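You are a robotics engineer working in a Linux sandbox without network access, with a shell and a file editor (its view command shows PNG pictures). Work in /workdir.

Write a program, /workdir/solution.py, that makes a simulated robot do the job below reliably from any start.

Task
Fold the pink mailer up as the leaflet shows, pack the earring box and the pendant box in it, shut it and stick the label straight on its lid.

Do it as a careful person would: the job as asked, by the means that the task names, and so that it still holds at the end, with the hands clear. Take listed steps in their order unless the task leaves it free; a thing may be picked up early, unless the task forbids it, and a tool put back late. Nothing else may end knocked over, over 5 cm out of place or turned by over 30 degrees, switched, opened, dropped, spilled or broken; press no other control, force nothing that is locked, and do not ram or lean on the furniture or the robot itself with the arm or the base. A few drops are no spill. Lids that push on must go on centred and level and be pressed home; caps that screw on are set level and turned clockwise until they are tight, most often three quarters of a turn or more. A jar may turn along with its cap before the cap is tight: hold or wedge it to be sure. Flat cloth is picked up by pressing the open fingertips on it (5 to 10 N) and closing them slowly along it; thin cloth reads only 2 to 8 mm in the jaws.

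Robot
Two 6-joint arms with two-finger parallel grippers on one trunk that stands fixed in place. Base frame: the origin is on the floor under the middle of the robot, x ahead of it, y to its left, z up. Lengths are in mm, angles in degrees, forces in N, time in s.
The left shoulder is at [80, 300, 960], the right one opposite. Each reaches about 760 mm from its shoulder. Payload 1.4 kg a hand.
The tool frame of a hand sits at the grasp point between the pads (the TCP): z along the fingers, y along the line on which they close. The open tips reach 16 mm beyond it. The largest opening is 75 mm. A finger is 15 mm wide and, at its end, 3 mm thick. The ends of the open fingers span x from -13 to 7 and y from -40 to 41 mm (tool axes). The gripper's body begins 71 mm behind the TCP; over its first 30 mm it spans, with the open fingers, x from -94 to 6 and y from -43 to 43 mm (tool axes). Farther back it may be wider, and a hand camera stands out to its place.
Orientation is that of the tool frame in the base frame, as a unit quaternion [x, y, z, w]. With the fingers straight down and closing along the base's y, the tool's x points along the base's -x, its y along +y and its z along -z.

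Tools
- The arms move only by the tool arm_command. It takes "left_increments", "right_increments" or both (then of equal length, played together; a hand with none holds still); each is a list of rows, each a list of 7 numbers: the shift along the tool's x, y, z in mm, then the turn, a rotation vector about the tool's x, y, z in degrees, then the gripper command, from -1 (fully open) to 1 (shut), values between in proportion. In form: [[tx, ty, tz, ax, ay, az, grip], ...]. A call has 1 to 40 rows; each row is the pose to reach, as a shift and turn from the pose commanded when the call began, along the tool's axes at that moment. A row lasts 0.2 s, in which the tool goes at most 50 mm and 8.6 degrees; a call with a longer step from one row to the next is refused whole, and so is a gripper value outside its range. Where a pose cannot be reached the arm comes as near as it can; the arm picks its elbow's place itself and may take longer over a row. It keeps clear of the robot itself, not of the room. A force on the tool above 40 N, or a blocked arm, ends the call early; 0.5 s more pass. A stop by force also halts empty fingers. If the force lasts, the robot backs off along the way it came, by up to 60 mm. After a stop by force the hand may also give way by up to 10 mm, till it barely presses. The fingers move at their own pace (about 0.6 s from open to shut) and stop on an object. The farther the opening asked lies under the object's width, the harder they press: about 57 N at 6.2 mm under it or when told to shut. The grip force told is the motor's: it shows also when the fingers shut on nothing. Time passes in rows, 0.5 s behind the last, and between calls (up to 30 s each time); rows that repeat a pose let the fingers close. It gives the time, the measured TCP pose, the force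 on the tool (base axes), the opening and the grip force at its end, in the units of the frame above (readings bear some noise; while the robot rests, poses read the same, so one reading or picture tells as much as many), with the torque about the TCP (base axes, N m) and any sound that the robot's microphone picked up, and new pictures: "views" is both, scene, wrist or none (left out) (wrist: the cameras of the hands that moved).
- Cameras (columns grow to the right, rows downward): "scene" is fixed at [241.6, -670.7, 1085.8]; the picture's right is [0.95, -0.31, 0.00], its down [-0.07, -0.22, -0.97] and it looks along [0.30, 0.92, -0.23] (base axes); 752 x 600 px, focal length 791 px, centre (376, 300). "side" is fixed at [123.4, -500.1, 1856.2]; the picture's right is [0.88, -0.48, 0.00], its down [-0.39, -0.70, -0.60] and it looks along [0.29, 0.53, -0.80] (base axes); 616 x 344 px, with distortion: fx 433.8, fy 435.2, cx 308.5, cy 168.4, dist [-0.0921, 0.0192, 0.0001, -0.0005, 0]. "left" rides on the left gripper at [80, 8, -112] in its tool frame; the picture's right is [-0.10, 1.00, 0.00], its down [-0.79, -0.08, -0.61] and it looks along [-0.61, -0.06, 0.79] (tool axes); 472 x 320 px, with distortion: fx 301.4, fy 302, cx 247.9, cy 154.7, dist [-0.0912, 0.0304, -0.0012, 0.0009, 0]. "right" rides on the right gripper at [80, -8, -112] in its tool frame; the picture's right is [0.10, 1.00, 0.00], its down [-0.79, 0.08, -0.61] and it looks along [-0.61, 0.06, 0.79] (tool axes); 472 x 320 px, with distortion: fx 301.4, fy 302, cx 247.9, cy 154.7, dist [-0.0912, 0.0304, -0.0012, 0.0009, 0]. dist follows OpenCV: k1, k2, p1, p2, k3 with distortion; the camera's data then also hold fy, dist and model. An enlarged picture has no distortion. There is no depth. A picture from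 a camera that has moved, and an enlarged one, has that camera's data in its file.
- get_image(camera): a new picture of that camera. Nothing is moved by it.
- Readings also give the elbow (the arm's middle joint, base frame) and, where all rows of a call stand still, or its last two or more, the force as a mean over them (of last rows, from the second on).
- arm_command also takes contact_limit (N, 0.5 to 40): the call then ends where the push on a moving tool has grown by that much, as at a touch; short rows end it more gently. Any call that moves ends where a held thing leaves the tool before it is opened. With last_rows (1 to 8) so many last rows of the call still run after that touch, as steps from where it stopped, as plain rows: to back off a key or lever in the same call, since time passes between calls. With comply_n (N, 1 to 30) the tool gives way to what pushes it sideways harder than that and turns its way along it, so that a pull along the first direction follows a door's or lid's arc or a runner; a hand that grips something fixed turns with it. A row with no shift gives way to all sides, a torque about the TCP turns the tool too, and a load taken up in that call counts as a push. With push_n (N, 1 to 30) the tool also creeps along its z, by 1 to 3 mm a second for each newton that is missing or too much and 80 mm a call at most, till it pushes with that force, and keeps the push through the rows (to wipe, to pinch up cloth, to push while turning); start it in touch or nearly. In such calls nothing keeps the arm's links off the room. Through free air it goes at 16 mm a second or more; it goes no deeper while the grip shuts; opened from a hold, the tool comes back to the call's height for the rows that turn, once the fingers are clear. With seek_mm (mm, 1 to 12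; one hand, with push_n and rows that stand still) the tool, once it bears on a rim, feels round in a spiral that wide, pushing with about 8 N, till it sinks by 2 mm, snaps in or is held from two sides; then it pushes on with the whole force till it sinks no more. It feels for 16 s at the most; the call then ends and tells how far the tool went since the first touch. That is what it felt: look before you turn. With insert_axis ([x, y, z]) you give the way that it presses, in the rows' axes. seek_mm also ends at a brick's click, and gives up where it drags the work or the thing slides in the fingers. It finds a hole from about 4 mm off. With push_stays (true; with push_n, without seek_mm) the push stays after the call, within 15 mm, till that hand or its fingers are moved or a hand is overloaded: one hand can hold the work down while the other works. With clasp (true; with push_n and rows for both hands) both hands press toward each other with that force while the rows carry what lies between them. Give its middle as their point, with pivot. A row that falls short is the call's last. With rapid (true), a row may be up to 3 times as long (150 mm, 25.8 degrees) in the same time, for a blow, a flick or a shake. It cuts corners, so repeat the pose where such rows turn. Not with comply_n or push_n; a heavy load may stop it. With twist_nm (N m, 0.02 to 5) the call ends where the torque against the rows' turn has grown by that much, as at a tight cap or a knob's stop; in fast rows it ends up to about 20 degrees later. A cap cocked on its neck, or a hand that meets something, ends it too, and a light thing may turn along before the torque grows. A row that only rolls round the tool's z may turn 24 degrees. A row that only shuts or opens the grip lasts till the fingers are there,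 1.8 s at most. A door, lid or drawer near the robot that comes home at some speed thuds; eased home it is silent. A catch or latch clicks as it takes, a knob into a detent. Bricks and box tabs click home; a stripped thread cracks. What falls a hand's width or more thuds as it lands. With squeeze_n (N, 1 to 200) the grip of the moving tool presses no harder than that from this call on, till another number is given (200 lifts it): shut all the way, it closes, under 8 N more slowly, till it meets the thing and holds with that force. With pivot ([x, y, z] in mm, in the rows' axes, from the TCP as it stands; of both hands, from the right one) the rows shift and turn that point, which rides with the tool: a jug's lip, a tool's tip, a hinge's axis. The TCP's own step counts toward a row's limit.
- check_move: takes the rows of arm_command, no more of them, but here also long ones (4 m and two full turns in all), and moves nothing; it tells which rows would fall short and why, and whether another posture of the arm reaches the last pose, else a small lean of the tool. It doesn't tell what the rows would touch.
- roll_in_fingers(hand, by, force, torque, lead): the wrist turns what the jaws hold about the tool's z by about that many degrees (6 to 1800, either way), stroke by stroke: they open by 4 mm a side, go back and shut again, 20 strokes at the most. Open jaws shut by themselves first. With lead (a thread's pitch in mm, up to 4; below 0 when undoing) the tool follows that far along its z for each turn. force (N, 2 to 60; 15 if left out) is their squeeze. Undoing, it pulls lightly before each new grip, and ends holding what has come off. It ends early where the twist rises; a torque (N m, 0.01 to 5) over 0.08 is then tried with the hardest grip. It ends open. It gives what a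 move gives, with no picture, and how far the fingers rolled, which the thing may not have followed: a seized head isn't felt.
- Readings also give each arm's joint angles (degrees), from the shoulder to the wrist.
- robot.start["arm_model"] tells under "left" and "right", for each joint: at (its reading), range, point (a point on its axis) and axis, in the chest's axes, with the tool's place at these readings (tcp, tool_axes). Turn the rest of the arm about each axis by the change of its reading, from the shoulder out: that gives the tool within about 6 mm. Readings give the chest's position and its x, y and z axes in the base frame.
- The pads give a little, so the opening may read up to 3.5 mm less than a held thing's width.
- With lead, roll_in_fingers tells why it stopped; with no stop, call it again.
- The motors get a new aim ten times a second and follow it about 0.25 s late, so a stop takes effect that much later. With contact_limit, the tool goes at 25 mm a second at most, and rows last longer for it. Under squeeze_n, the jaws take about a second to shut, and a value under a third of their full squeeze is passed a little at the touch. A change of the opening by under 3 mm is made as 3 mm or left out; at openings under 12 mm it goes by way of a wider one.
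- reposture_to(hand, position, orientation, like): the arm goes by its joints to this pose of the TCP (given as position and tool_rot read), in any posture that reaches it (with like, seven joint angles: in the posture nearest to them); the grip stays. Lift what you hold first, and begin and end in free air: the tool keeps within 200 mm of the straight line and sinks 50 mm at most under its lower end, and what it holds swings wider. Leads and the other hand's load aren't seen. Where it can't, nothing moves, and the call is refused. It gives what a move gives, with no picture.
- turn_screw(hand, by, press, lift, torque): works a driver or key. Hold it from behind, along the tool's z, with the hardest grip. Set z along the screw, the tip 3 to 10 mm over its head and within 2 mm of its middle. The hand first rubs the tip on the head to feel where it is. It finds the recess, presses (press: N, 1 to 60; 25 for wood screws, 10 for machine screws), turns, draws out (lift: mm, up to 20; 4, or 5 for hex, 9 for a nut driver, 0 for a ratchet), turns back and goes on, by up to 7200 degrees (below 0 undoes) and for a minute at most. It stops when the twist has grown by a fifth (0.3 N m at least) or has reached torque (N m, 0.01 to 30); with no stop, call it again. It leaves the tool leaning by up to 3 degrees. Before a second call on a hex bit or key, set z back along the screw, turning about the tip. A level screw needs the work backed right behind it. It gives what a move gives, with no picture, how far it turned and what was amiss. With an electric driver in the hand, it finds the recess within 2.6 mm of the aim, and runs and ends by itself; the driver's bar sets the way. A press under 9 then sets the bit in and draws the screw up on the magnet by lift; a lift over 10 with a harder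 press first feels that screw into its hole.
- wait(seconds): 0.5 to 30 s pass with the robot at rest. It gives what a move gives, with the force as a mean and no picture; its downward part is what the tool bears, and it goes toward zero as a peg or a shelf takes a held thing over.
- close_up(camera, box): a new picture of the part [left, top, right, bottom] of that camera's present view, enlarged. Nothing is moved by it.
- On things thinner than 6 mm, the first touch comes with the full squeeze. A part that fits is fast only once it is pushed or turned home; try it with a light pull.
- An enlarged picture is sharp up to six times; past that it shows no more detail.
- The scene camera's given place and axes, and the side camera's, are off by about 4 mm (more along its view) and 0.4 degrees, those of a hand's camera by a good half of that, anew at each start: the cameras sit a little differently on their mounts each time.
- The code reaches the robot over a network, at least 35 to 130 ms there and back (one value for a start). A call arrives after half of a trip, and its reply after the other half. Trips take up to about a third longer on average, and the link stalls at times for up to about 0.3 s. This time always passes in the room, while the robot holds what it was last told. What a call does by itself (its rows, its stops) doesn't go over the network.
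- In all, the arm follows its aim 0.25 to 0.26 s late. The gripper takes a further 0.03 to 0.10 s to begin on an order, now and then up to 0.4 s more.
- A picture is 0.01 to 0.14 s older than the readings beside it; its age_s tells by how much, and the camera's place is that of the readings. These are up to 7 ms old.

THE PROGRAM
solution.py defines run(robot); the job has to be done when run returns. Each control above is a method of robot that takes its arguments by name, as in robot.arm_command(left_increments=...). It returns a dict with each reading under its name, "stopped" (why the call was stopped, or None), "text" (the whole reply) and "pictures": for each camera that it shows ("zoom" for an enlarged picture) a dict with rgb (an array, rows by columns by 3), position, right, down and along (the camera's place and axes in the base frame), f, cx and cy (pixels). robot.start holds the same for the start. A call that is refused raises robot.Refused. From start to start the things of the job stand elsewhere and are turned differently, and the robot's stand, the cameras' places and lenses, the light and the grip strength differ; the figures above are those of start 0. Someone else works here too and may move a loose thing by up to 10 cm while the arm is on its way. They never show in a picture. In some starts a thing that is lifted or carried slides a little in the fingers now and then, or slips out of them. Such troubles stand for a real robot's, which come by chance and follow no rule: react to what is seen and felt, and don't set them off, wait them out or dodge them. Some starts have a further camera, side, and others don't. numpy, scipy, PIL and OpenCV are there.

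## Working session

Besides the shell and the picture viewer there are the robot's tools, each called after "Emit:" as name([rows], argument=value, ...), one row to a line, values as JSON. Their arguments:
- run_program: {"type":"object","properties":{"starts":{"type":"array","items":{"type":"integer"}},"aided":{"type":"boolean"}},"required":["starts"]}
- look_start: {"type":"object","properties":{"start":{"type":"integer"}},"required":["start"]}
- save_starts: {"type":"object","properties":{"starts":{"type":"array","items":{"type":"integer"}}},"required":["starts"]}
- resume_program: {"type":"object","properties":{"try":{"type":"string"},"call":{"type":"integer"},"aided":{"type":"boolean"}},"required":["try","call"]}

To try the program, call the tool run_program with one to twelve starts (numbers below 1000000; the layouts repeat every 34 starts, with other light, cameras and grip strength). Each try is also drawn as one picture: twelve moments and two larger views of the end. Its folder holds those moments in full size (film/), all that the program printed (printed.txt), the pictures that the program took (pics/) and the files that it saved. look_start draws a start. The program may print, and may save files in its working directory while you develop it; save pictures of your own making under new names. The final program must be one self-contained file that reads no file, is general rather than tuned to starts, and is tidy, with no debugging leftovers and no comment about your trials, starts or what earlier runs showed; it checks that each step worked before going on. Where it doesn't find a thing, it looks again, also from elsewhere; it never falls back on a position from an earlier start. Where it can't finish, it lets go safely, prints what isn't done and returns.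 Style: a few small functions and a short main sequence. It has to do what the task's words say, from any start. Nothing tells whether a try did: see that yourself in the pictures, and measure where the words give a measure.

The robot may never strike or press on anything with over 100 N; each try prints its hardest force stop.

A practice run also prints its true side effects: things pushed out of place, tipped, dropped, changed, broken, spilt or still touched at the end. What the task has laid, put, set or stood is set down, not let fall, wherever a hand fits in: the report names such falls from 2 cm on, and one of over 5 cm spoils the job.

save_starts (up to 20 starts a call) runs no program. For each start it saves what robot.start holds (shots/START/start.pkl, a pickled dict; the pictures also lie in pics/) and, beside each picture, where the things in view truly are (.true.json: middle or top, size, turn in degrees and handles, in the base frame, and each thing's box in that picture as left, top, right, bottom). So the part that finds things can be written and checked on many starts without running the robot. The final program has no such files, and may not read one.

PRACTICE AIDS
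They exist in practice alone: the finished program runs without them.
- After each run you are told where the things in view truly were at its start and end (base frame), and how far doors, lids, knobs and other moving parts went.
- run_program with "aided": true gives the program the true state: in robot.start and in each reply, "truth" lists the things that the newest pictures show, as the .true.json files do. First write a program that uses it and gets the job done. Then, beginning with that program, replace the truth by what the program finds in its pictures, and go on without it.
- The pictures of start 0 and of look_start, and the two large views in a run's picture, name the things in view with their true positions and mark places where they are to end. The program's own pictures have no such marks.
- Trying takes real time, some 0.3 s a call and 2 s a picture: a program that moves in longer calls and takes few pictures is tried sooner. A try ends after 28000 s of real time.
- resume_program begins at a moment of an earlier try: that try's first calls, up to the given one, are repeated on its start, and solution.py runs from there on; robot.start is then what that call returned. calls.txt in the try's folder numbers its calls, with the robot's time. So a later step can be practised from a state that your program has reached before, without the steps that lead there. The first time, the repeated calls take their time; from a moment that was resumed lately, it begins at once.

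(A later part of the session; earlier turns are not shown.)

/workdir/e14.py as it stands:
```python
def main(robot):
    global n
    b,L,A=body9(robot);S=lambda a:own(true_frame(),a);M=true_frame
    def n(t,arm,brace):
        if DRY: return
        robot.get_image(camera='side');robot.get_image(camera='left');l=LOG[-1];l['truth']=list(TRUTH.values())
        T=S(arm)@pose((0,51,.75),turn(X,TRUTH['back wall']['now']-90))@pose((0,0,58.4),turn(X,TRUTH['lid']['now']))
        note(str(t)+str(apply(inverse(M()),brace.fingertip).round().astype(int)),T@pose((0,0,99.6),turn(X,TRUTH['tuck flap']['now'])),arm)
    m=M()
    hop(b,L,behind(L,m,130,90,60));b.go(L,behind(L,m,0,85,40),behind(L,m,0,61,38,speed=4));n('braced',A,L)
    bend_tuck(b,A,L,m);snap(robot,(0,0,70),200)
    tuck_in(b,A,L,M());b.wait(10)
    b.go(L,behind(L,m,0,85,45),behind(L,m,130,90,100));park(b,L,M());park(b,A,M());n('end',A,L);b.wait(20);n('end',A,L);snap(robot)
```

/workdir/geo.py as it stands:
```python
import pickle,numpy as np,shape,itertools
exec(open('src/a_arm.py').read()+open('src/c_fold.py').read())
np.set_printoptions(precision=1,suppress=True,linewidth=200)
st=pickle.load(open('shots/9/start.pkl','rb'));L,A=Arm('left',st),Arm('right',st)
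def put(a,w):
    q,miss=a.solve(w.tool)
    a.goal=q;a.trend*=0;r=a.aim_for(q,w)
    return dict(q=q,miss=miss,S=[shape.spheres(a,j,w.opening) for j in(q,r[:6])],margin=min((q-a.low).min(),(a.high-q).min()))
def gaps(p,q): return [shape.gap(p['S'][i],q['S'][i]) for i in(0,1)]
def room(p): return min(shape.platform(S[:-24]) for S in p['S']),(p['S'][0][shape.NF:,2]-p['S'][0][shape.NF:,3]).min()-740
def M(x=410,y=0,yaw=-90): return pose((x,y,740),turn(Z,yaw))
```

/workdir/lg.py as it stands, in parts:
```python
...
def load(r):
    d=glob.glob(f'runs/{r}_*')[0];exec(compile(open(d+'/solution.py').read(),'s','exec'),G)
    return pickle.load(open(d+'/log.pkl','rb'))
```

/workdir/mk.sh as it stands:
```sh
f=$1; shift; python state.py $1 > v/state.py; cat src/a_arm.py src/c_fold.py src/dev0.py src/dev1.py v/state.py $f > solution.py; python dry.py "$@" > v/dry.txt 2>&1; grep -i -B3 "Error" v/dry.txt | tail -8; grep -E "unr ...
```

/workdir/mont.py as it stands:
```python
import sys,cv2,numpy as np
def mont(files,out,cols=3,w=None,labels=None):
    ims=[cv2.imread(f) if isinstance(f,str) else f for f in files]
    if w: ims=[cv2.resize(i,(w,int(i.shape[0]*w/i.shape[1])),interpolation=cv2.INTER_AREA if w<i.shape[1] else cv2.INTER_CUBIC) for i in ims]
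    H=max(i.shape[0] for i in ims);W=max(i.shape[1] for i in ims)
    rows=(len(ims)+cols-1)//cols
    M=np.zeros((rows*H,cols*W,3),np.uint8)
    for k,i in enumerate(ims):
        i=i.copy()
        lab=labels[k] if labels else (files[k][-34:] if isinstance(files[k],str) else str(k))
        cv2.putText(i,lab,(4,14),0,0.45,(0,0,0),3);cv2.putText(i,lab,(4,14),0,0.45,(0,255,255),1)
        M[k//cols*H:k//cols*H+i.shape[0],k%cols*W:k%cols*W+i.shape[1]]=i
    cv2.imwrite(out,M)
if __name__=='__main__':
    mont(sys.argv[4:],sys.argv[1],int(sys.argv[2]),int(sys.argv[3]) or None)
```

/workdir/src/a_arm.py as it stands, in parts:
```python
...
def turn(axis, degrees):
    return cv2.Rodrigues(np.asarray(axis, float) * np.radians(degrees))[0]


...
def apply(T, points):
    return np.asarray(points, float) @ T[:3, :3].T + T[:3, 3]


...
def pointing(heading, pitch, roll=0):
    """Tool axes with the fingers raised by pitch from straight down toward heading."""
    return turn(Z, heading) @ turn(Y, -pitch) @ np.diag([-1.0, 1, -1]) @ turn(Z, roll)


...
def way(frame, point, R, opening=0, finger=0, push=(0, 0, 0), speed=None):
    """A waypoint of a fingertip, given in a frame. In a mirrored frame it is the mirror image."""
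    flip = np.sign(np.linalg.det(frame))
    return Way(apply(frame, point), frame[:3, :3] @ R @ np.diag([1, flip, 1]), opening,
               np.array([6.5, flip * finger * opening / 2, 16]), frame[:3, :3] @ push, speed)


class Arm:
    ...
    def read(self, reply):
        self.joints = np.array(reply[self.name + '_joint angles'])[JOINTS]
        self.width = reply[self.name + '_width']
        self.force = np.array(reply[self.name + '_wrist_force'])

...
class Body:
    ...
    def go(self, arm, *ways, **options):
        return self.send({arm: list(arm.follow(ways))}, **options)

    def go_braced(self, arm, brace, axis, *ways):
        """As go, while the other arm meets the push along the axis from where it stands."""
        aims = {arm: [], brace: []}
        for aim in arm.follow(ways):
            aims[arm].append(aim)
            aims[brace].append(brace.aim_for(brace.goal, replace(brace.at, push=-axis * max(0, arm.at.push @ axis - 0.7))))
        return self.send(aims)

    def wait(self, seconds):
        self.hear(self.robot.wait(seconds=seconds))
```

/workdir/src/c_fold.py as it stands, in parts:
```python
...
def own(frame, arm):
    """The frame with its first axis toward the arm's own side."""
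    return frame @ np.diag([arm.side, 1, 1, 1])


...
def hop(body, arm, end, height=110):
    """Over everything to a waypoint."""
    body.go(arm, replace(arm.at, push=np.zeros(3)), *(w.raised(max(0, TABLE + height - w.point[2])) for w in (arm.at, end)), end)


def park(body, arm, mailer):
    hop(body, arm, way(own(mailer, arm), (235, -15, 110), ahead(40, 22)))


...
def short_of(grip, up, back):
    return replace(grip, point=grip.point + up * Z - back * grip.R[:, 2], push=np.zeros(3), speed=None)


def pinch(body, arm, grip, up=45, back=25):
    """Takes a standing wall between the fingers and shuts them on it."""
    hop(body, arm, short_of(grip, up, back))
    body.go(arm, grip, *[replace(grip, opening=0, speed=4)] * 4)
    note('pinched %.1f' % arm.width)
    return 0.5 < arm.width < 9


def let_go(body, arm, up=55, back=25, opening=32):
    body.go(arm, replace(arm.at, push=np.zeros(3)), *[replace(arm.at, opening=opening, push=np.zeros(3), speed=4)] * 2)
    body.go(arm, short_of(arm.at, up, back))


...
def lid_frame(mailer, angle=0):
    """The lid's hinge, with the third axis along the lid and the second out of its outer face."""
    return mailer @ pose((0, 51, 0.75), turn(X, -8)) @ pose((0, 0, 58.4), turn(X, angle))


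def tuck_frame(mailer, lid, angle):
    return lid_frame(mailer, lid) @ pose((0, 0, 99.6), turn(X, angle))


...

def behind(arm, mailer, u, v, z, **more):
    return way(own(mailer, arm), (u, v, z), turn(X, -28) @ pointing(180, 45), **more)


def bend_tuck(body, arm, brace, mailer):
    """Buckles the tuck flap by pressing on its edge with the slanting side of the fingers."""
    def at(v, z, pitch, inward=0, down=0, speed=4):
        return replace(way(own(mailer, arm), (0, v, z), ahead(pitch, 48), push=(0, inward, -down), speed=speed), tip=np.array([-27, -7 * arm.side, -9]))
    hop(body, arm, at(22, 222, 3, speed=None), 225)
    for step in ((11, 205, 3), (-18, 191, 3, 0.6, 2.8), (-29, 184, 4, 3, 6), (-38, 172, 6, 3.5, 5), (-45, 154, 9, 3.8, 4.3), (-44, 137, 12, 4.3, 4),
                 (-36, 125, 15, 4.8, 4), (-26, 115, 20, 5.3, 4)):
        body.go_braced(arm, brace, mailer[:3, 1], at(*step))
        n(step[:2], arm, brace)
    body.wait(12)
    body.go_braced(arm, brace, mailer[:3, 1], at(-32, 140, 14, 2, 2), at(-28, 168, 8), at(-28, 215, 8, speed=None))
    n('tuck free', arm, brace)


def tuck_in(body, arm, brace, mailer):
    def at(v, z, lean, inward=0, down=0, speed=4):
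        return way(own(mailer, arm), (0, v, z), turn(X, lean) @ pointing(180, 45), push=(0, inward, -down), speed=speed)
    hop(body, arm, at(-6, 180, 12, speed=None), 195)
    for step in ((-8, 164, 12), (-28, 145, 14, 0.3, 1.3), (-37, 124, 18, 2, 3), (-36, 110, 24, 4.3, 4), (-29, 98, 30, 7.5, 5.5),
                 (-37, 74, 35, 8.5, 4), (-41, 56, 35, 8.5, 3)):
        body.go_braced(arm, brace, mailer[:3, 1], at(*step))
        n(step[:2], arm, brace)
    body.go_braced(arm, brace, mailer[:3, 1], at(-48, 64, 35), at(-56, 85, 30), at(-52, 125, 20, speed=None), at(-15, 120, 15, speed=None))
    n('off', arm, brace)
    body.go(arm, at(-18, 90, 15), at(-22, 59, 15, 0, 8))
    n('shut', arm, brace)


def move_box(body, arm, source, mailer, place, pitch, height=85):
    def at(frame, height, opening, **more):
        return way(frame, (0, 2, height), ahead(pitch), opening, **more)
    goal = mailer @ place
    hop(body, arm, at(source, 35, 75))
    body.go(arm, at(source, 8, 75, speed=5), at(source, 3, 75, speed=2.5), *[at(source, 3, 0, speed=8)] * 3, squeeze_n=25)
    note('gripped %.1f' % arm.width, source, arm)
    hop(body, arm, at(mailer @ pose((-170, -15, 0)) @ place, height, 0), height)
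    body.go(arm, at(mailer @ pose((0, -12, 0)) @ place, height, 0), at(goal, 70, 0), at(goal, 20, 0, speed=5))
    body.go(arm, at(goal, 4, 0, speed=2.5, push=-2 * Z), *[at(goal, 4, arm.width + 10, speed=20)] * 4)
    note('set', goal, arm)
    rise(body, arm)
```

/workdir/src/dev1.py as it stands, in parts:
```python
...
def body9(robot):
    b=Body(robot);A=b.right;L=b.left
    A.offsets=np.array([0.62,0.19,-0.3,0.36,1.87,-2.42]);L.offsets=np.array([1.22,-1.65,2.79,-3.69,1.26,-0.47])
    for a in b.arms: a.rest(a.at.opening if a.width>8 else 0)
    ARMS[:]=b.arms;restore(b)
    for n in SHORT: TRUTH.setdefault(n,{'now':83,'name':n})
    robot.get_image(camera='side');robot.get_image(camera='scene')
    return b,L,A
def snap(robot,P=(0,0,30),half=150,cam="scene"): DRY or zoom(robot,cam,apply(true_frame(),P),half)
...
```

```bash
cd /workdir && python - <<'E'
s=open('src/c_fold.py').read()
a=s.index('def behind');b=s.index('def move_box')
s=s[:a]+'''def behind(arm, mailer, u, v, z, **more):
    return way(own(mailer, arm), (u, v, z), turn(X, -22) @ pointing(180, 45), **more)


def bend_tuck(body, arm, holder, mailer):
    """Creases the tuck flap and the lid only so far that both keep their spring."""
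    def at(lid, angle, back=0, down=0, opening=0):
        grip = way(tuck_frame(own(mailer, arm), lid, angle), (48, 0, 30), pointing(180, 50), opening, speed=5)
        return replace(grip, push=mailer[:3, :3] @ (0, back, -down))
    hop(body, arm, short_of(at(0, 0, opening=60), 5, 60))
    pinch(body, holder, way(own(mailer, holder), (45, -51, 40), pointing(180, 45), 30))
    body.go(holder, replace(holder.at, push=-7 * Z))
    pinch(body, arm, at(0, 0, opening=60), 5, 60)
    body.go(arm, at(-12, 20, 3.4, 1), at(-24, 55, 3.4, 2), at(-34, 102, 3.3, 3))
    n('tuck bent', arm, holder)
    body.wait(5)
    body.go(arm, at(-20, 76, 2, 1), at(-8, 52))
    let_go(body, holder)
    park(body, holder, mailer)
    body.go(arm, at(0, 52, 0, 3), at(15, 46, -1.5, 3), at(32, 36, -1, 3), at(50, 24, 0, 3))
    n('tilted', arm, holder)
    body.go(arm, at(36, 36, 0, 2), at(21, 48))
    let_go(body, arm, 0, 50, 24)
    n('tuck free', arm, holder)


def tuck_in(body, arm, brace, mailer):
    def at(v, z, lean, inward=0, down=0, speed=4):
        return way(own(mailer, arm), (0, v, z), turn(X, lean) @ pointing(180, 45), push=(0, inward, -down), speed=speed)
    hop(body, brace, behind(brace, mailer, 130, 90, 60))
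    body.go(brace, behind(brace, mailer, 0, 80, 48), behind(brace, mailer, 0, 61, 46, speed=4))
    hop(body, arm, at(0, 185, 12, speed=None), 195)
    for step in ((-2, 171, 12), (-27, 149, 14, 0.4, 1.3), (-35, 130, 18, 1.5, 2.4), (-36, 116, 24, 2.8, 3.2), (-31, 103, 30, 4.4, 4),
                 (-39, 75, 35, 5.6, 3), (-41, 54, 35, 6, 2)):
        body.go_braced(arm, brace, mailer[:3, 1], at(*step))
        n(step[:2], arm, brace)
    body.go_braced(arm, brace, mailer[:3, 1], at(-48, 64, 35), at(-56, 85, 30), at(-52, 125, 20, speed=None), at(-15, 120, 15, speed=None))
    n('off', arm, brace)
    body.go(arm, at(-18, 90, 15), at(-22, 59, 15, 0, 8))
    n('shut', arm, brace)


'''+s[b:]
open('src/c_fold.py','w').write(s)
s=open('src/a_arm.py').read().replace("arm.at.push @ axis - 0.7","arm.at.push @ (axis + 0.35 * Z)");open('src/a_arm.py','w').write(s)
s=open('e14.py').read()
a=s.index('    m=M()');b=s.index('    tuck_in')
s=s[:a]+"    park(b,A,M());bend_tuck(b,L,A,M());snap(robot,(0,0,70),200);m=M()\n"+s[b:];open('e14.py','w').write(s.replace("camera='left'","camera='scene'"))
E
sh mk.sh e14.py 048:158
```

```text
(no output)
```

Emit:
resume_program(try="048_start9", call=158, aided=true)

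```text
start 9: the program ran to its end; ended at 629 s after 66 calls; force stops 0; side effects: none; picture: runs/058_start9/film.png
truly, at the start (base frame, mm): pink mailer middle [398.0, 17.0, 741.0], turned -76.0 degrees; earring box middle [448.0, 272.0, 749.0], turned 8.0 degrees; pink mailer inside top [402.0, 18.0, 742.0], turned -76.0 degrees; pendant box middle [369.0, 354.0, 749.0], turned 118.0 degrees; label middle [578.0, -217.0, 802.0], turned -81.0 degrees; black clay slug middle [435.0, -420.0, 747.0], turned -90.0 degrees; white clay slug middle [435.0, -485.0, 747.0], turned -90.0 degrees; pink mailer left inner wall middle [355.0, 183.0, 741.0], turned to -0.0 degrees (shut 90.0, open 0.0); pink mailer left front ear middle [297.0, 95.0, 741.0], turned to -0.0 degrees (shut 90.0, open 0.0); pink mailer left wall top middle [363.0, 154.0, 741.0], turned to -0.0 degrees (shut 90.0, open 0.0); pink mailer left outer wall middle [370.0, 124.0, 741.0], turned to -0.0 degrees (shut 90.0, open 0.0); purple clay slug middle [505.0, -425.0, 747.0], turned -90.0 degrees; pink clay slug middle [505.0, -490.0, 747.0], turned -90.0 degrees; pink mailer left back ear middle [449.0, 134.0, 741.0], turned to 0.0 degrees (shut 90.0, open 0.0); pink mailer front wall middle [321.0, -3.0, 741.0], turned to 0.0 degrees (shut 90.0, open 0.0); daisy clay bead middle [435.0, 370.0, 748.0], turned -90.0 degrees
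truly, at the end (base frame, mm): pink mailer middle [298.0, -60.0, 741.0], turned -92.0 degrees; earring box middle [301.0, -17.0, 751.0], turned -92.0 degrees; pink mailer inside top [302.0, -60.0, 742.0], turned -92.0 degrees; pendant box middle [295.0, -75.0, 751.0], turned 87.0 degrees; label middle [578.0, -217.0, 802.0], turned -81.0 degrees; pink mailer right wall top middle [295.0, -138.0, 799.0], turned to 80.2 degrees (shut 90.0, open 0.0); pink mailer left wall top middle [301.0, 19.0, 799.0], turned to 82.6 degrees (shut 90.0, open 0.0); pink mailer right lid wing middle [351.0, -134.0, 854.0], turned to 90.8 degrees (shut 90.0, open 0.0); pink mailer right outer wall middle [294.0, -141.0, 770.0], turned to 89.6 degrees (shut 90.0, open 0.0); pink mailer right front ear middle [266.0, -137.0, 768.0], turned to 89.5 degrees (shut 90.0, open 0.0); pink mailer right inner wall middle [295.0, -135.0, 772.0], turned to 99.0 degrees (shut 90.0, open 0.0); pink mailer left lid wing middle [356.0, 10.0, 854.0], turned to 91.8 degrees (shut 90.0, open 0.0); pink mailer right back ear middle [327.0, -139.0, 771.0], turned to 89.7 degrees (shut 90.0, open 0.0); pink mailer left outer wall middle [301.0, 21.0, 770.0], turned to 89.6 degrees (shut 90.0, open 0.0); pink mailer left front ear middle [272.0, 20.0, 768.0], turned to 89.5 degrees (shut 90.0, open 0.0); pink mailer left inner wall middle [300.0, 16.0, 771.0], turned to 96.6 degrees (shut 90.0, open 0.0)
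truly, parts that move: pink mailer left inner wall turns from 90 (shut) to 0 (open) degrees: -0 at the start, -0 to 97 on the way, 96.6 at the end; pink mailer left front ear turns from 90 (shut) to 0 (open) degrees: -0 at the start, -0 to 89.5 on the way, 89.5 at the end; pink mailer left wall top turns from 90 (shut) to 0 (open) degrees: -0 at the start, -0 to 82.6 on the way, 82.6 at the end; pink mailer left outer wall turns from 90 (shut) to 0 (open) degrees: -0 at the start, -0 to 89.6 on the way, 89.6 at the end; pink mailer left back ear turns from 90 (shut) to 0 (open) degrees: 0 at the start, 0 to 89.9 on the way, 89.8 at the end; pink mailer front wall turns from 90 (shut) to 0 (open) degrees: 0 at the start, 0 to 90.6 on the way, 90.5 at the end; pink mailer right lid wing turns from 90 (shut) to 0 (open) degrees: 91 at the start, 90.8 to 91 on the way, 90.8 at the end; pink mailer tuck flap turns from 90 (shut) to 0 (open) degrees: 0.3 at the start, -0.1 to 105 on the way, 60.3 at the end
164 pinched 1.4  M377,-5,741,-84,0 F89 B83 lFE89 rFE89 rBE90 rO90 rT82 rI97 rW91
167 pinched 1.0  F90 lW92
170 tuck bent[ 46 -53  37] [51 -3 34] B82 Lid-37 Tk104 lBE90 lO90 lT82 lI97 rT81 rI98
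178 tilted[228  26 113] [57 -3 35] M331,-17,741,-83,0 B91 Lid-4 Tk76 lFE90 rFE90 rT80 rI99
183 tuck free[227  32 113] [ 91 -27  75] M333,-17,741,-85,0 B83 Lid-13 Tk60 rBE89 lT83
190 (-2, 171)[-47  82  44] [-38 -45  61] M308,-53,741,-94,0 Lid-14 rBE90
193 (-27, 149)[-47  82  45] [-30 -82  58] 
196 (-35, 130)[-47  81  44] [-23 -99  45] 
199 (-36, 116)[-49  78  43] [ -22 -108   29] M307,-54,741,-95,1
202 (-31, 103)[-51  72  42] [ -22 -102   12] M304,-55,741,-93,1 Lid-13
205 (-39, 75)[-52  64  43] [ -27 -112   -4] M301,-57,741,-93,2
208 (-41, 54)[-52  63  42] [ -33 -113  -18] M297,-59,741,-92,1 Lid-12
211 off[-50  87  45] [-42 -78  25] M298,-60,741,-92,0 Lid-13
214 shut[-50  88  45] [  -7 -166  -26] 
220 end[-235  -13  114] [ 233 -113   37] 
223 end[-235  -14  113] [ 234 -110   37]
```

```bash
cd /workdir && python - <<'E'
s=open('src/c_fold.py').read()
a=s.index('    body.wait(5)\n    body.go(arm, at(-20');b=s.index("    let_go(body, arm, 0, 50, 24)")
s=s[:a]+'''    body.go(arm, at(-12, 70, 0.5, 0.5), at(5, 64, -1.5, 2), at(20, 54, -1.2, 5))
    let_go(body, holder, 10, 60)
    park(body, holder, mailer)
    n('alone', arm, holder)
    body.go(arm, at(35, 40, -1, 5), at(50, 26, -0.7, 5))
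    n('tilted', arm, holder)
    body.go(arm, at(36, 40, -0.5, 3), at(23, 54))
'''+s[b:]
open('src/c_fold.py','w').write(s)
E
sh mk.sh e14.py 048:158
```

```text
TIGHT l:main520/bend_tuck platCmd 18
TIGHT l:main520/bend_tuck/let_go joint 2
TIGHT l:main521/tuck_in/hop joint 2
```

Emit:
resume_program(try="048_start9", call=158, aided=true)

```text
start 9: the program ran to its end; ended at 622 s after 67 calls; force stops 0; side effects: none; picture: runs/059_start9/film.png
truly, at the start (base frame, mm): pink mailer middle [398.0, 17.0, 741.0], turned -76.0 degrees; earring box middle [448.0, 272.0, 749.0], turned 8.0 degrees; pink mailer inside top [402.0, 18.0, 742.0], turned -76.0 degrees; pendant box middle [369.0, 354.0, 749.0], turned 118.0 degrees; label middle [578.0, -217.0, 802.0], turned -81.0 degrees; black clay slug middle [435.0, -420.0, 747.0], turned -90.0 degrees; white clay slug middle [435.0, -485.0, 747.0], turned -90.0 degrees; pink mailer left inner wall middle [355.0, 183.0, 741.0], turned to -0.0 degrees (shut 90.0, open 0.0); pink mailer left front ear middle [297.0, 95.0, 741.0], turned to -0.0 degrees (shut 90.0, open 0.0); pink mailer left wall top middle [363.0, 154.0, 741.0], turned to -0.0 degrees (shut 90.0, open 0.0); pink mailer left outer wall middle [370.0, 124.0, 741.0], turned to -0.0 degrees (shut 90.0, open 0.0); purple clay slug middle [505.0, -425.0, 747.0], turned -90.0 degrees; pink clay slug middle [505.0, -490.0, 747.0], turned -90.0 degrees; pink mailer left back ear middle [449.0, 134.0, 741.0], turned to 0.0 degrees (shut 90.0, open 0.0); pink mailer front wall middle [321.0, -3.0, 741.0], turned to 0.0 degrees (shut 90.0, open 0.0); daisy clay bead middle [435.0, 370.0, 748.0], turned -90.0 degrees
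truly, at the end (base frame, mm): pink mailer middle [291.0, -5.0, 741.0], turned -107.0 degrees; earring box middle [310.0, 33.0, 751.0], turned -108.0 degrees; pendant box middle [289.0, -21.0, 751.0], turned 72.0 degrees; label middle [578.0, -217.0, 802.0], turned -81.0 degrees; pink mailer right lid wing middle [281.0, -78.0, 828.0], turned to 90.9 degrees (shut 90.0, open 0.0); pink mailer right wall top middle [268.0, -80.0, 799.0], turned to 80.5 degrees (shut 90.0, open 0.0); pink mailer right back ear middle [299.0, -90.0, 771.0], turned to 89.7 degrees (shut 90.0, open 0.0); pink mailer right outer wall middle [267.0, -83.0, 770.0], turned to 89.6 degrees (shut 90.0, open 0.0); pink mailer right inner wall middle [269.0, -78.0, 772.0], turned to 98.7 degrees (shut 90.0, open 0.0); pink mailer lid middle [320.0, -14.0, 840.0], turned to 42.1 degrees (shut 90.0, open 0.0); pink mailer right front ear middle [241.0, -72.0, 768.0], turned to 89.5 degrees (shut 90.0, open 0.0); pink mailer tuck flap middle [271.0, 1.0, 893.0], turned to 26.0 degrees (shut 90.0, open 0.0); pink mailer back wall middle [343.0, -21.0, 770.0], turned to 82.5 degrees (shut 90.0, open 0.0); pink mailer front wall middle [242.0, 10.0, 770.0], turned to 89.8 degrees (shut 90.0, open 0.0); pink mailer left lid wing middle [323.0, 60.0, 828.0], turned to 91.8 degrees (shut 90.0, open 0.0); pink mailer left wall top middle [313.0, 71.0, 799.0], turned to 82.8 degrees (shut 90.0, open 0.0)
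truly, parts that move: pink mailer left inner wall turns from 90 (shut) to 0 (open) degrees: -0 at the start, -0 to 96.9 on the way, 96.4 at the end; pink mailer left front ear turns from 90 (shut) to 0 (open) degrees: -0 at the start, -0 to 89.4 on the way, 89.4 at the end; pink mailer left wall top turns from 90 (shut) to 0 (open) degrees: -0 at the start, -0 to 82.8 on the way, 82.8 at the end; pink mailer left outer wall turns from 90 (shut) to 0 (open) degrees: -0 at the start, -0 to 89.6 on the way, 89.6 at the end; pink mailer left back ear turns from 90 (shut) to 0 (open) degrees: 0 at the start, 0 to 89.8 on the way, 89.8 at the end; pink mailer front wall turns from 90 (shut) to 0 (open) degrees: 0 at the start, 0 to 89.9 on the way, 89.8 at the end; pink mailer right lid wing turns from 90 (shut) to 0 (open) degrees: 91 at the start, 90.9 to 91 on the way, 90.9 at the end; pink mailer tuck flap turns from 90 (shut) to 0 (open) degrees: 0.3 at the start, -5.2 to 103.6 on the way, 26 at the end
164 pinched 1.4  M376,-5,741,-84,0 F90 B83 lFE89 rFE89 rBE90 rO90 rT82 rI97 rW91
167 pinched 1.2  lW92
170 tuck bent[ 45 -53  37] [51 -3 31] B82 Lid-36 Tk104 lBE90 lO90 lT82 lI97 rT81 rI99
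176 alone[233 -15 112] [55 -5 32] M376,-7,741,-84,0 Lid18 Tk58 rFE90 rT80
179 tilted[236 -19 113] [51  6 35] M388,-4,745,-86,3 B83 Lid76 Tk-5
184 tuck free[227 -38 113] [92 -9 77] M407,-11,741,-86,0 Lid36 Tk27
191 (-2, 171)[ 0 60 41] [-1 17 24] 
194 (-27, 149)[ 0 60 42] [ 2  2 24] Lid48
197 (-35, 130)[ 0 59 42] [ 5  2 11] Lid59
200 (-36, 116)[-1 58 42] [9 2 0] M406,-12,741,-86,0 Lid67
203 (-31, 103)[-2 57 42] [11  1 -2] Lid81
206 (-39, 75)[-1 55 40] [ 10 -18 -38] M390,-13,741,-83,0 B88 Lid67 Tk26 lBE89
209 (-41, 54)[-1 53 40] [  7 -23 -50] M387,-13,741,-82,0 B89 Lid70 lT83
212 off[  2 125  43] [  2   9 -56] M337,-9,741,-90,0 B83 Lid43 lBE90
215 shut[-45 165  43] [  13  -68 -120] M291,-5,741,-107,0 B82 Lid42 lI96
SHORT 219 right row 24 (row 24: the arm would meet the robot's body; short by 3.0 mm and 1.0 degrees)
221 end[-235  -13  113] [103  -7 -48] 
224 end[-235  -14  112] [105  -8 -48]
```

```bash
cd /workdir && python - <<'E'
import pickle,numpy as np
np.set_printoptions(precision=1,suppress=True,linewidth=200)
L=pickle.load(open('/workdir/runs/059_start9/log.pkl','rb'))
for l in L:
    if 'left_wrist_force' in l and 166<l['n']<183: s=l['state'][0];q=np.delete(l['left_joint angles'],2);print(l['n'],q,'aim-q',np.array(s[0])-q,'goal-true',np.array(s[2])-q-s[3],l['left_wrist_force'],l['left_torque'])
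E
python mont.py v/m.png 3 500 runs/059*/film/0[3-5]*
```

```text
167 [ 18.2  30.   82.5  48.6  41.8 -51.1] aim-q [ 0.3  0.7  0.5 -0.7  0.8  0.9] goal-true [ 0.1 -0.2  0.   0.2  0.1  0.2] [-1.6, 2.4, 0.9] [-0.08, 0.04, -0.38]
168 [ 28.6  21.5 141.  -49.4  71.7 -71.3] aim-q [ 0.2  1.5  1.   0.7  3.4 -0.7] goal-true [ 0.6 -0.2  0.3 -1.   0.4 -0.2] [0.6, 1.7, 4.6] [-0.3, 0.07, -0.47]
171 [ 42.9  10.3 158.7 -60.6  87.2 -71.8] aim-q [ 0.9  2.3  1.4  6.4 -0.8  1.3] goal-true [ 0.4 -0.  -0.5 -0.1 -0.4  0.6] [0.1, 5.5, 8.3] [-0.29, -0.19, -0.54]
172 [ 43.3  10.6 158.8 -61.1  87.9 -71.8] aim-q [ 0.5  2.   1.3  6.9 -1.5  1.3] goal-true [ 0.  -0.3 -0.6  0.4 -1.1  0.6] [-0.4, 2.1, 7.3] [-0.08, -0.21, 0.02]
173 [ 43.4  10.7 158.8 -61.2  88.  -71.8] aim-q [ 0.4  1.9  1.3  7.  -1.6  1.3] goal-true [-0.1 -0.4 -0.6  0.5 -1.2  0.6] [0.4, 3.0, 6.5] [-0.09, -0.25, 0.02]
174 [ 43.5  10.7 158.8 -61.2  88.1 -71.8] aim-q [ 0.3  1.9  1.3  7.  -1.7  1.3] goal-true [-0.2 -0.4 -0.6  0.5 -1.3  0.6] [-0.1, 2.0, 6.5] [-0.1, -0.17, 0.04]
177 [ 54.   20.8 165.9 -73.9  95.5 -68.1] aim-q [0.2 1.4 0.9 1.2 1.6 0.1] goal-true [-0.2 -0.7 -0.6 -4.8  1.8 -2.1] [1.6, 0.0, 3.7] [-0.15, -0.05, -0.1]
180 [ 44.8  13.7 159.9 -67.3  88.7 -72.8] aim-q [-0.  -0.9 -0.9 -0.1 -0.3 -1. ] goal-true [ 0.2  0.4  0.1 -1.   0.4 -0.3] [-1.6, 0.0, -0.1] [-0.07, 0.01, 0.05]
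181 [ 44.7  13.6 159.7 -67.3  88.4 -73.4] aim-q [ 0.1 -0.8 -0.7 -0.1 -0.  -0.4] goal-true [ 0.3  0.5  0.3 -1.   0.7  0.3] [-0.2, 0.8, -1.1] [0.02, 0.09, 0.01]
182 [ 44.6   0.5 170.4 -65.9  87.9 -73.6] aim-q [ 0.5 -1.5  0.4  2.   1.2 -0. ] goal-true [ 0.5 -0.2 -0.1  1.1  1.3  0.6] [1.9, -1.0, -1.8] [-0.05, -0.04, -0.07]
```

View /workdir/v/m.png

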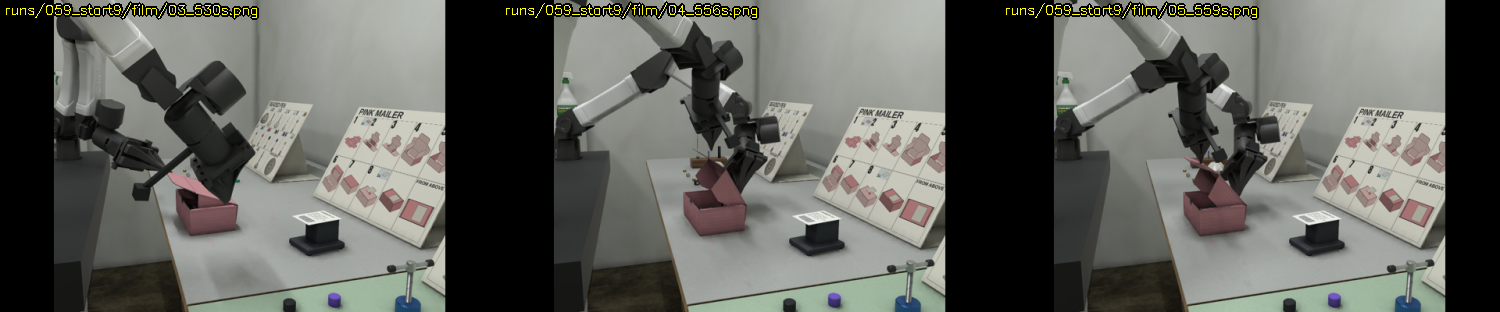

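```bash
cd /workdir && python - <<'E'
s=open('src/c_fold.py').read()
a=s.index('    body.go(arm, at(-12, 70');b=s.index("    n('tuck free'")
s=s[:a]+'''    body.go(arm, at(-12, 70, 0.5, 0.5), at(5, 62, -1), at(22, 54, -1.2), at(3, 58))
    let_go(body, arm, 0, 50, 24)
    park(body, arm, mailer)
    let_go(body, holder, 30, 50)
'''+s[b:]
a=s.index('    hop(body, brace, behind');b=s.index("        body.go_braced(arm, brace, mailer[:3, 1], at(*step))")
s=s[:a]+'''    hop(body, arm, at(34, 200, 8, speed=None), 205)
    for step in ((34, 181, 8), (4, 169, 10, -0.3, 0.5), (-20, 149, 14, 0, 1)):
        body.go(arm, at(*step))
        n(step[:2], arm, brace)
    hop(body, brace, behind(brace, mailer, 130, 90, 60))
    body.go(brace, behind(brace, mailer, 0, 80, 48), behind(brace, mailer, 0, 61, 46, speed=4))
    for step in ((-33, 128, 18, 1, 1.8), (-35, 113, 24, 2.3, 2.3), (-32, 101, 30, 3.9, 2.7), (-39, 75, 35, 4.8, 2), (-41, 54, 35, 5, 1.5)):
'''+s[b:]
open('src/c_fold.py','w').write(s)
E
sh mk.sh e14.py 048:158
```

```text
(no output)
```

Emit:
resume_program(try="048_start9", call=158, aided=true)

```text
start 9: the program ran to its end; ended at 622 s after 64 calls; force stops 0; side effects: none; picture: runs/060_start9/film.png
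truly, at the start (base frame, mm): pink mailer middle [398.0, 17.0, 741.0], turned -76.0 degrees; earring box middle [448.0, 272.0, 749.0], turned 8.0 degrees; pink mailer inside top [402.0, 18.0, 742.0], turned -76.0 degrees; pendant box middle [369.0, 354.0, 749.0], turned 118.0 degrees; label middle [578.0, -217.0, 802.0], turned -81.0 degrees; black clay slug middle [435.0, -420.0, 747.0], turned -90.0 degrees; white clay slug middle [435.0, -485.0, 747.0], turned -90.0 degrees; pink mailer left inner wall middle [355.0, 183.0, 741.0], turned to -0.0 degrees (shut 90.0, open 0.0); pink mailer left front ear middle [297.0, 95.0, 741.0], turned to -0.0 degrees (shut 90.0, open 0.0); pink mailer left wall top middle [363.0, 154.0, 741.0], turned to -0.0 degrees (shut 90.0, open 0.0); pink mailer left outer wall middle [370.0, 124.0, 741.0], turned to -0.0 degrees (shut 90.0, open 0.0); purple clay slug middle [505.0, -425.0, 747.0], turned -90.0 degrees; pink clay slug middle [505.0, -490.0, 747.0], turned -90.0 degrees; pink mailer left back ear middle [449.0, 134.0, 741.0], turned to 0.0 degrees (shut 90.0, open 0.0); pink mailer front wall middle [321.0, -3.0, 741.0], turned to 0.0 degrees (shut 90.0, open 0.0); daisy clay bead middle [435.0, 370.0, 748.0], turned -90.0 degrees
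truly, at the end (base frame, mm): pink mailer middle [354.0, -14.0, 741.0], turned -72.0 degrees; earring box middle [349.0, 29.0, 751.0], turned -75.0 degrees; pink mailer inside top [358.0, -13.0, 742.0], turned -72.0 degrees; pendant box middle [357.0, -32.0, 751.0], turned 108.0 degrees; label middle [578.0, -217.0, 802.0], turned -81.0 degrees; pink mailer right wall top middle [378.0, -90.0, 799.0], turned to 80.5 degrees (shut 90.0, open 0.0); pink mailer right lid wing middle [416.0, -71.0, 851.0], turned to 90.9 degrees (shut 90.0, open 0.0); pink mailer left wall top middle [331.0, 61.0, 799.0], turned to 82.7 degrees (shut 90.0, open 0.0); pink mailer left lid wing middle [373.0, 67.0, 851.0], turned to 91.8 degrees (shut 90.0, open 0.0); pink mailer right outer wall middle [379.0, -92.0, 770.0], turned to 89.5 degrees (shut 90.0, open 0.0); pink mailer right front ear middle [348.0, -99.0, 771.0], turned to 89.4 degrees (shut 90.0, open 0.0); pink mailer right inner wall middle [377.0, -87.0, 772.0], turned to 98.7 degrees (shut 90.0, open 0.0); pink mailer right back ear middle [409.0, -80.0, 771.0], turned to 89.5 degrees (shut 90.0, open 0.0); pink mailer left outer wall middle [330.0, 63.0, 770.0], turned to 89.5 degrees (shut 90.0, open 0.0); pink mailer left front ear middle [300.0, 51.0, 771.0], turned to 89.4 degrees (shut 90.0, open 0.0); pink mailer left inner wall middle [332.0, 58.0, 771.0], turned to 96.6 degrees (shut 90.0, open 0.0)
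truly, parts that move: pink mailer left inner wall turns from 90 (shut) to 0 (open) degrees: -0 at the start, -0 to 96.9 on the way, 96.6 at the end; pink mailer left front ear turns from 90 (shut) to 0 (open) degrees: -0 at the start, -0 to 89.4 on the way, 89.4 at the end; pink mailer left wall top turns from 90 (shut) to 0 (open) degrees: -0 at the start, -0 to 82.7 on the way, 82.7 at the end; pink mailer left outer wall turns from 90 (shut) to 0 (open) degrees: -0 at the start, -0 to 89.6 on the way, 89.5 at the end; pink mailer left back ear turns from 90 (shut) to 0 (open) degrees: 0 at the start, 0 to 89.9 on the way, 89.7 at the end; pink mailer front wall turns from 90 (shut) to 0 (open) degrees: 0 at the start, 0 to 89.6 on the way, 83.9 at the end; pink mailer right lid wing turns from 90 (shut) to 0 (open) degrees: 91 at the start, 90.9 to 91 on the way, 90.9 at the end; pink mailer tuck flap turns from 90 (shut) to 0 (open) degrees: 0.3 at the start, 0 to 104 on the way, 53.2 at the end
164 pinched 1.4  M377,-5,741,-84,0 F89 B83 lFE89 rFE89 rBE90 rO90 rT82 rI97 rW91
167 pinched 1.0  F90 lW92
170 tuck bent[ 45 -53  37] [51 -3 34] B82 Lid-37 Tk104 lBE90 lO90 lT82 lI97 rT81 rI98
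178 tuck free[ 79 -53 107] [235 -97  29] Tk53 rT80 rI99
183 (34, 181)[-235  -17  108] [-2  1 43] Lid2 Tk56
186 (4, 169)[-235  -17  109] [-1  2 47] B83 Lid13 Tk70
189 (-20, 149)[-235  -17  108] [ 1  2 53] B86 Lid18 Tk86
194 (-33, 128)[-2 58 43] [ 1  2 53] B89 Lid22 Tk97 lBE89 rBE89 lT83
197 (-35, 113)[ 3 72 43] [ -1 -90  27] M361,-14,741,-76,0 B82 Lid2 Tk53 lBE90 rBE90
200 (-32, 101)[ 3 65 42] [  3 -90  14] M360,-14,741,-75,0
203 (-39, 75)[ 1 59 41] [   2 -104   -1] M357,-14,741,-73,0
206 (-41, 54)[ 1 56 41] [   1 -112  -15] M355,-14,741,-72,0
209 off[ 8 74 41] [ -4 -68  19] 
212 shut[ 8 75 42] [  12 -167  -13] F85
218 end[-233  -12  114] [234 -92  29] M354,-14,741,-72,0 F84
221 end[-234  -13  113] [236 -90  28]
```

```bash
cd /workdir && python - <<'E'
s=open('src/c_fold.py').read()
a=s.index('def tuck_in');b=s.index("def move_box")
s=s[:a]+'''def tuck_in(body, arm, brace, mailer):
    """Shuts the lid with the fingers astride its front crease: one bends the tuck flap, the other leads the lid."""
    frame = own(mailer, arm)

    def at(lid, angle, lean, above=1, speed=4):
        tuck, bent = tuck_frame(np.eye(4), lid, angle), (angle - 54) / 50
        push = -5.2 * bent * tuck[:3, 1] - 1.6 * bent ** 3 * lid_frame(np.eye(4), lid)[:3, 1]
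        return way(frame, apply(tuck, (0, above, 34)), turn(X, lean) @ pointing(180, 45), 41, 1, push, speed)

    def on_lid(v, z, lean, opening, force):
        return way(frame, (0, v, z), turn(X, lean) @ pointing(180, 45), opening, -1, -force * Z, 4)
    hop(body, arm, at(2, 54, -15, 20, None), 205)
    for step in ((2, 54, -15), (12, 72, -15), (19, 90, -15), (34, 98, -4)):
        body.go(arm, at(*step))
        n(step[:2], arm, brace)
    hop(body, brace, behind(brace, mailer, 130, 90, 60))
    body.go(brace, behind(brace, mailer, 0, 80, 48), behind(brace, mailer, 0, 61, 46, speed=4))
    for step in ((48, 103, 10), (62, 104, 22), (75, 104, 33)):
        body.go_braced(arm, brace, mailer[:3, 1], at(*step))
        n(step[:2], arm, brace)
    body.go_braced(arm, brace, mailer[:3, 1], on_lid(-4, 86, 15, 62, 2.5))
    n('off', arm, brace)
    body.go(arm, on_lid(-9, 59, -8, 62, 8))
    n('shut', arm, brace)


'''+s[b:]
open('src/c_fold.py','w').write(s)
s=open('e14.py').read().replace("park(b,A,M());bend_tuck(b,L,A,M());snap(robot,(0,0,70),200);","");open('e14.py','w').write(s)
from geo import *
print(pointing(180,45)[:,1])
E
sed -n 175,178p runs/060*/calls.txt; sh mk.sh e14.py 060:176
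```

```text
[-0. -1.  0.]
175 531.3 s arm_command
176 533.5 s arm_command
177 533.5 s get_image
178 533.6 s get_image
unreachable right [433.  -1. 945.] [ 26.  57.  30.  87.  43. -62.] -2
unreachable right [434.   1. 945.] [ 26.  60.  25.  90.  43. -62.] -8
unreachable right [434.   1. 943.] [ 26.  59.  27.  88.  43. -62.] -6
unreachable right [434.   1. 938.] [ 26.  58.  30.  86.  43. -62.] -2
unreachable right [434.   1. 935.] [ 26.  58.  32.  85.  43. -62.] -1
TIGHT r:main527/tuck_in/hop joint -8
TIGHT r:main527/tuck_in armsCmd 34
TIGHT l:main527/tuck_in armsCmd 15
TIGHT r:main527/tuck_in/go_braced armsCmd 18
TIGHT l:main527/tuck_in/go_braced armsCmd 18
```

```bash
cd /workdir && python - <<'E'
s=open('src/c_fold.py').read()
s=s.replace("turn(X, lean) @ pointing(180, 45)","turn(X, lean) @ pointing(180, 54)").replace("at(2, 54, -15, 20","at(2, 54, -3, 20").replace("((2, 54, -15), (12, 72, -15), (19, 90, -15), (34, 98, -4))","((2, 54, -3), (12, 72, -8), (19, 90, -12), (36, 98, 0))")
open('src/c_fold.py','w').write(s)
E
sh mk.sh e14.py 060:176
```

```text
TIGHT l:main527/tuck_in armsCmd 26
TIGHT r:main527/tuck_in/go_braced armsCmd 29
TIGHT l:main527/tuck_in/go_braced armsCmd 28
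```

Emit:
resume_program(try="060_start9", call=176, aided=true)

```text
start 9: the program ran to its end; ended at 615 s after 42 calls; force stops 0; side effects: order earrings on the floor; order pendant on the floor; picture: runs/061_start9/film.png
truly, at the start (base frame, mm): pink mailer middle [398.0, 17.0, 741.0], turned -76.0 degrees; earring box middle [448.0, 272.0, 749.0], turned 8.0 degrees; pink mailer inside top [402.0, 18.0, 742.0], turned -76.0 degrees; pendant box middle [369.0, 354.0, 749.0], turned 118.0 degrees; label middle [578.0, -217.0, 802.0], turned -81.0 degrees; black clay slug middle [435.0, -420.0, 747.0], turned -90.0 degrees; white clay slug middle [435.0, -485.0, 747.0], turned -90.0 degrees; pink mailer left inner wall middle [355.0, 183.0, 741.0], turned to -0.0 degrees (shut 90.0, open 0.0); pink mailer left front ear middle [297.0, 95.0, 741.0], turned to -0.0 degrees (shut 90.0, open 0.0); pink mailer left wall top middle [363.0, 154.0, 741.0], turned to -0.0 degrees (shut 90.0, open 0.0); pink mailer left outer wall middle [370.0, 124.0, 741.0], turned to -0.0 degrees (shut 90.0, open 0.0); purple clay slug middle [505.0, -425.0, 747.0], turned -90.0 degrees; pink clay slug middle [505.0, -490.0, 747.0], turned -90.0 degrees; pink mailer left back ear middle [449.0, 134.0, 741.0], turned to 0.0 degrees (shut 90.0, open 0.0); pink mailer front wall middle [321.0, -3.0, 741.0], turned to 0.0 degrees (shut 90.0, open 0.0); daisy clay bead middle [435.0, 370.0, 748.0], turned -90.0 degrees
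truly, at the end (base frame, mm): pink mailer middle [249.0, -4.0, 98.0], turned -85.0 degrees; pendant box middle [509.0, -2.0, 9.0], turned 86.0 degrees; label middle [578.0, -217.0, 802.0], turned -81.0 degrees; daisy clay bead middle [435.0, 370.0, 748.0], turned -90.0 degrees; black clay slug middle [435.0, -420.0, 747.0], turned -90.0 degrees; brass spacer bead middle [435.0, 430.0, 744.0], turned -90.0 degrees; white clay bead middle [505.0, 370.0, 745.0], turned -90.0 degrees; purple clay slug middle [505.0, -425.0, 747.0], turned -90.0 degrees; label stand middle [580.0, -217.0, 771.0], turned -81.0 degrees; pen finial middle [425.0, 500.0, 747.0], turned -90.0 degrees; pink clay bead middle [505.0, 430.0, 746.0], turned -90.0 degrees; pink clay slug middle [505.0, -490.0, 747.0], turned -90.0 degrees; teal clay bead middle [575.0, 370.0, 745.0], turned -90.0 degrees; purple clay bead middle [575.0, 430.0, 746.0], turned -90.0 degrees; crank head middle [595.0, -475.0, 779.0], turned -90.0 degrees; brass spacer bead middle [425.0, 590.0, 744.0], turned -90.0 degrees
truly, parts that move: pink mailer left inner wall turns from 90 (shut) to 0 (open) degrees: -0 at the start, -0 to 96.9 on the way, 96.6 at the end; pink mailer left front ear turns from 90 (shut) to 0 (open) degrees: -0 at the start, -0 to 89.4 on the way, 89.4 at the end; pink mailer left wall top turns from 90 (shut) to 0 (open) degrees: -0 at the start, -0 to 82.6 on the way, 82.6 at the end; pink mailer left outer wall turns from 90 (shut) to 0 (open) degrees: -0 at the start, -0 to 89.6 on the way, 89.6 at the end; pink mailer left back ear turns from 90 (shut) to 0 (open) degrees: 0 at the start, 0 to 89.8 on the way, 89.8 at the end; pink mailer front wall turns from 90 (shut) to 0 (open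) degrees: 0 at the start, 0 to 89.6 on the way, 89.5 at the end; pink mailer right lid wing turns from 90 (shut) to 0 (open) degrees: 91 at the start, 90.9 to 91 on the way, 90.9 at the end; pink mailer tuck flap turns from 90 (shut) to 0 (open) degrees: 0.3 at the start, 0 to 104 on the way, 51.9 at the end
182 (2, 54)[-235  -17  108] [ 1  3 31] M377,-5,741,-84,0 F90 B82 Lid2 Tk54 lFE89 rFE89 lBE90 rBE90 lO90 lT82 lI97 rO90 rT80 rI99 lW92 rW91
185 (12, 72)[-235  -17  109] [ 1  2 16] B86 Lid17 Tk63
188 (19, 90)[-233   53  108] [  5  -5 -22] M303,-10,741,-85,0 B83 Lid2 Tk52 lT83
191 (36, 98)[-235   50  109] [  9 -32 -31] M302,-11,742,-86,9 Lid4
196 (48, 103)[-11 136  42] [  8 -43 -42] M296,-11,741,-90,12 Lid3
!! 197 heard thud, thud
199 (62, 104)[ 15 125  40] [ 21 -57 -46] M297,-7,162,-79,136
202 (75, 104)[ 10 166  39] [ 23 -37 -93] M249,-4,98,-84,102
205 off[ 14 178  41] [ 21 -27 -96] 
208 shut[ 14 179  41] [  39  -78 -111] 
SHORT 211 left  row 19 (row 19: the arm would meet the robot's body; short by 11.0 mm and 3.0 degrees)
SHORT 212 right row 29 (row 29: the arm would meet the robot's body; short by 5.0 mm and 2.0 degrees)
214 end[-213   28  116] [224 -79  23] M249,-4,98,-85,102
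217 end[-213   26  114] [224 -80  23]
```

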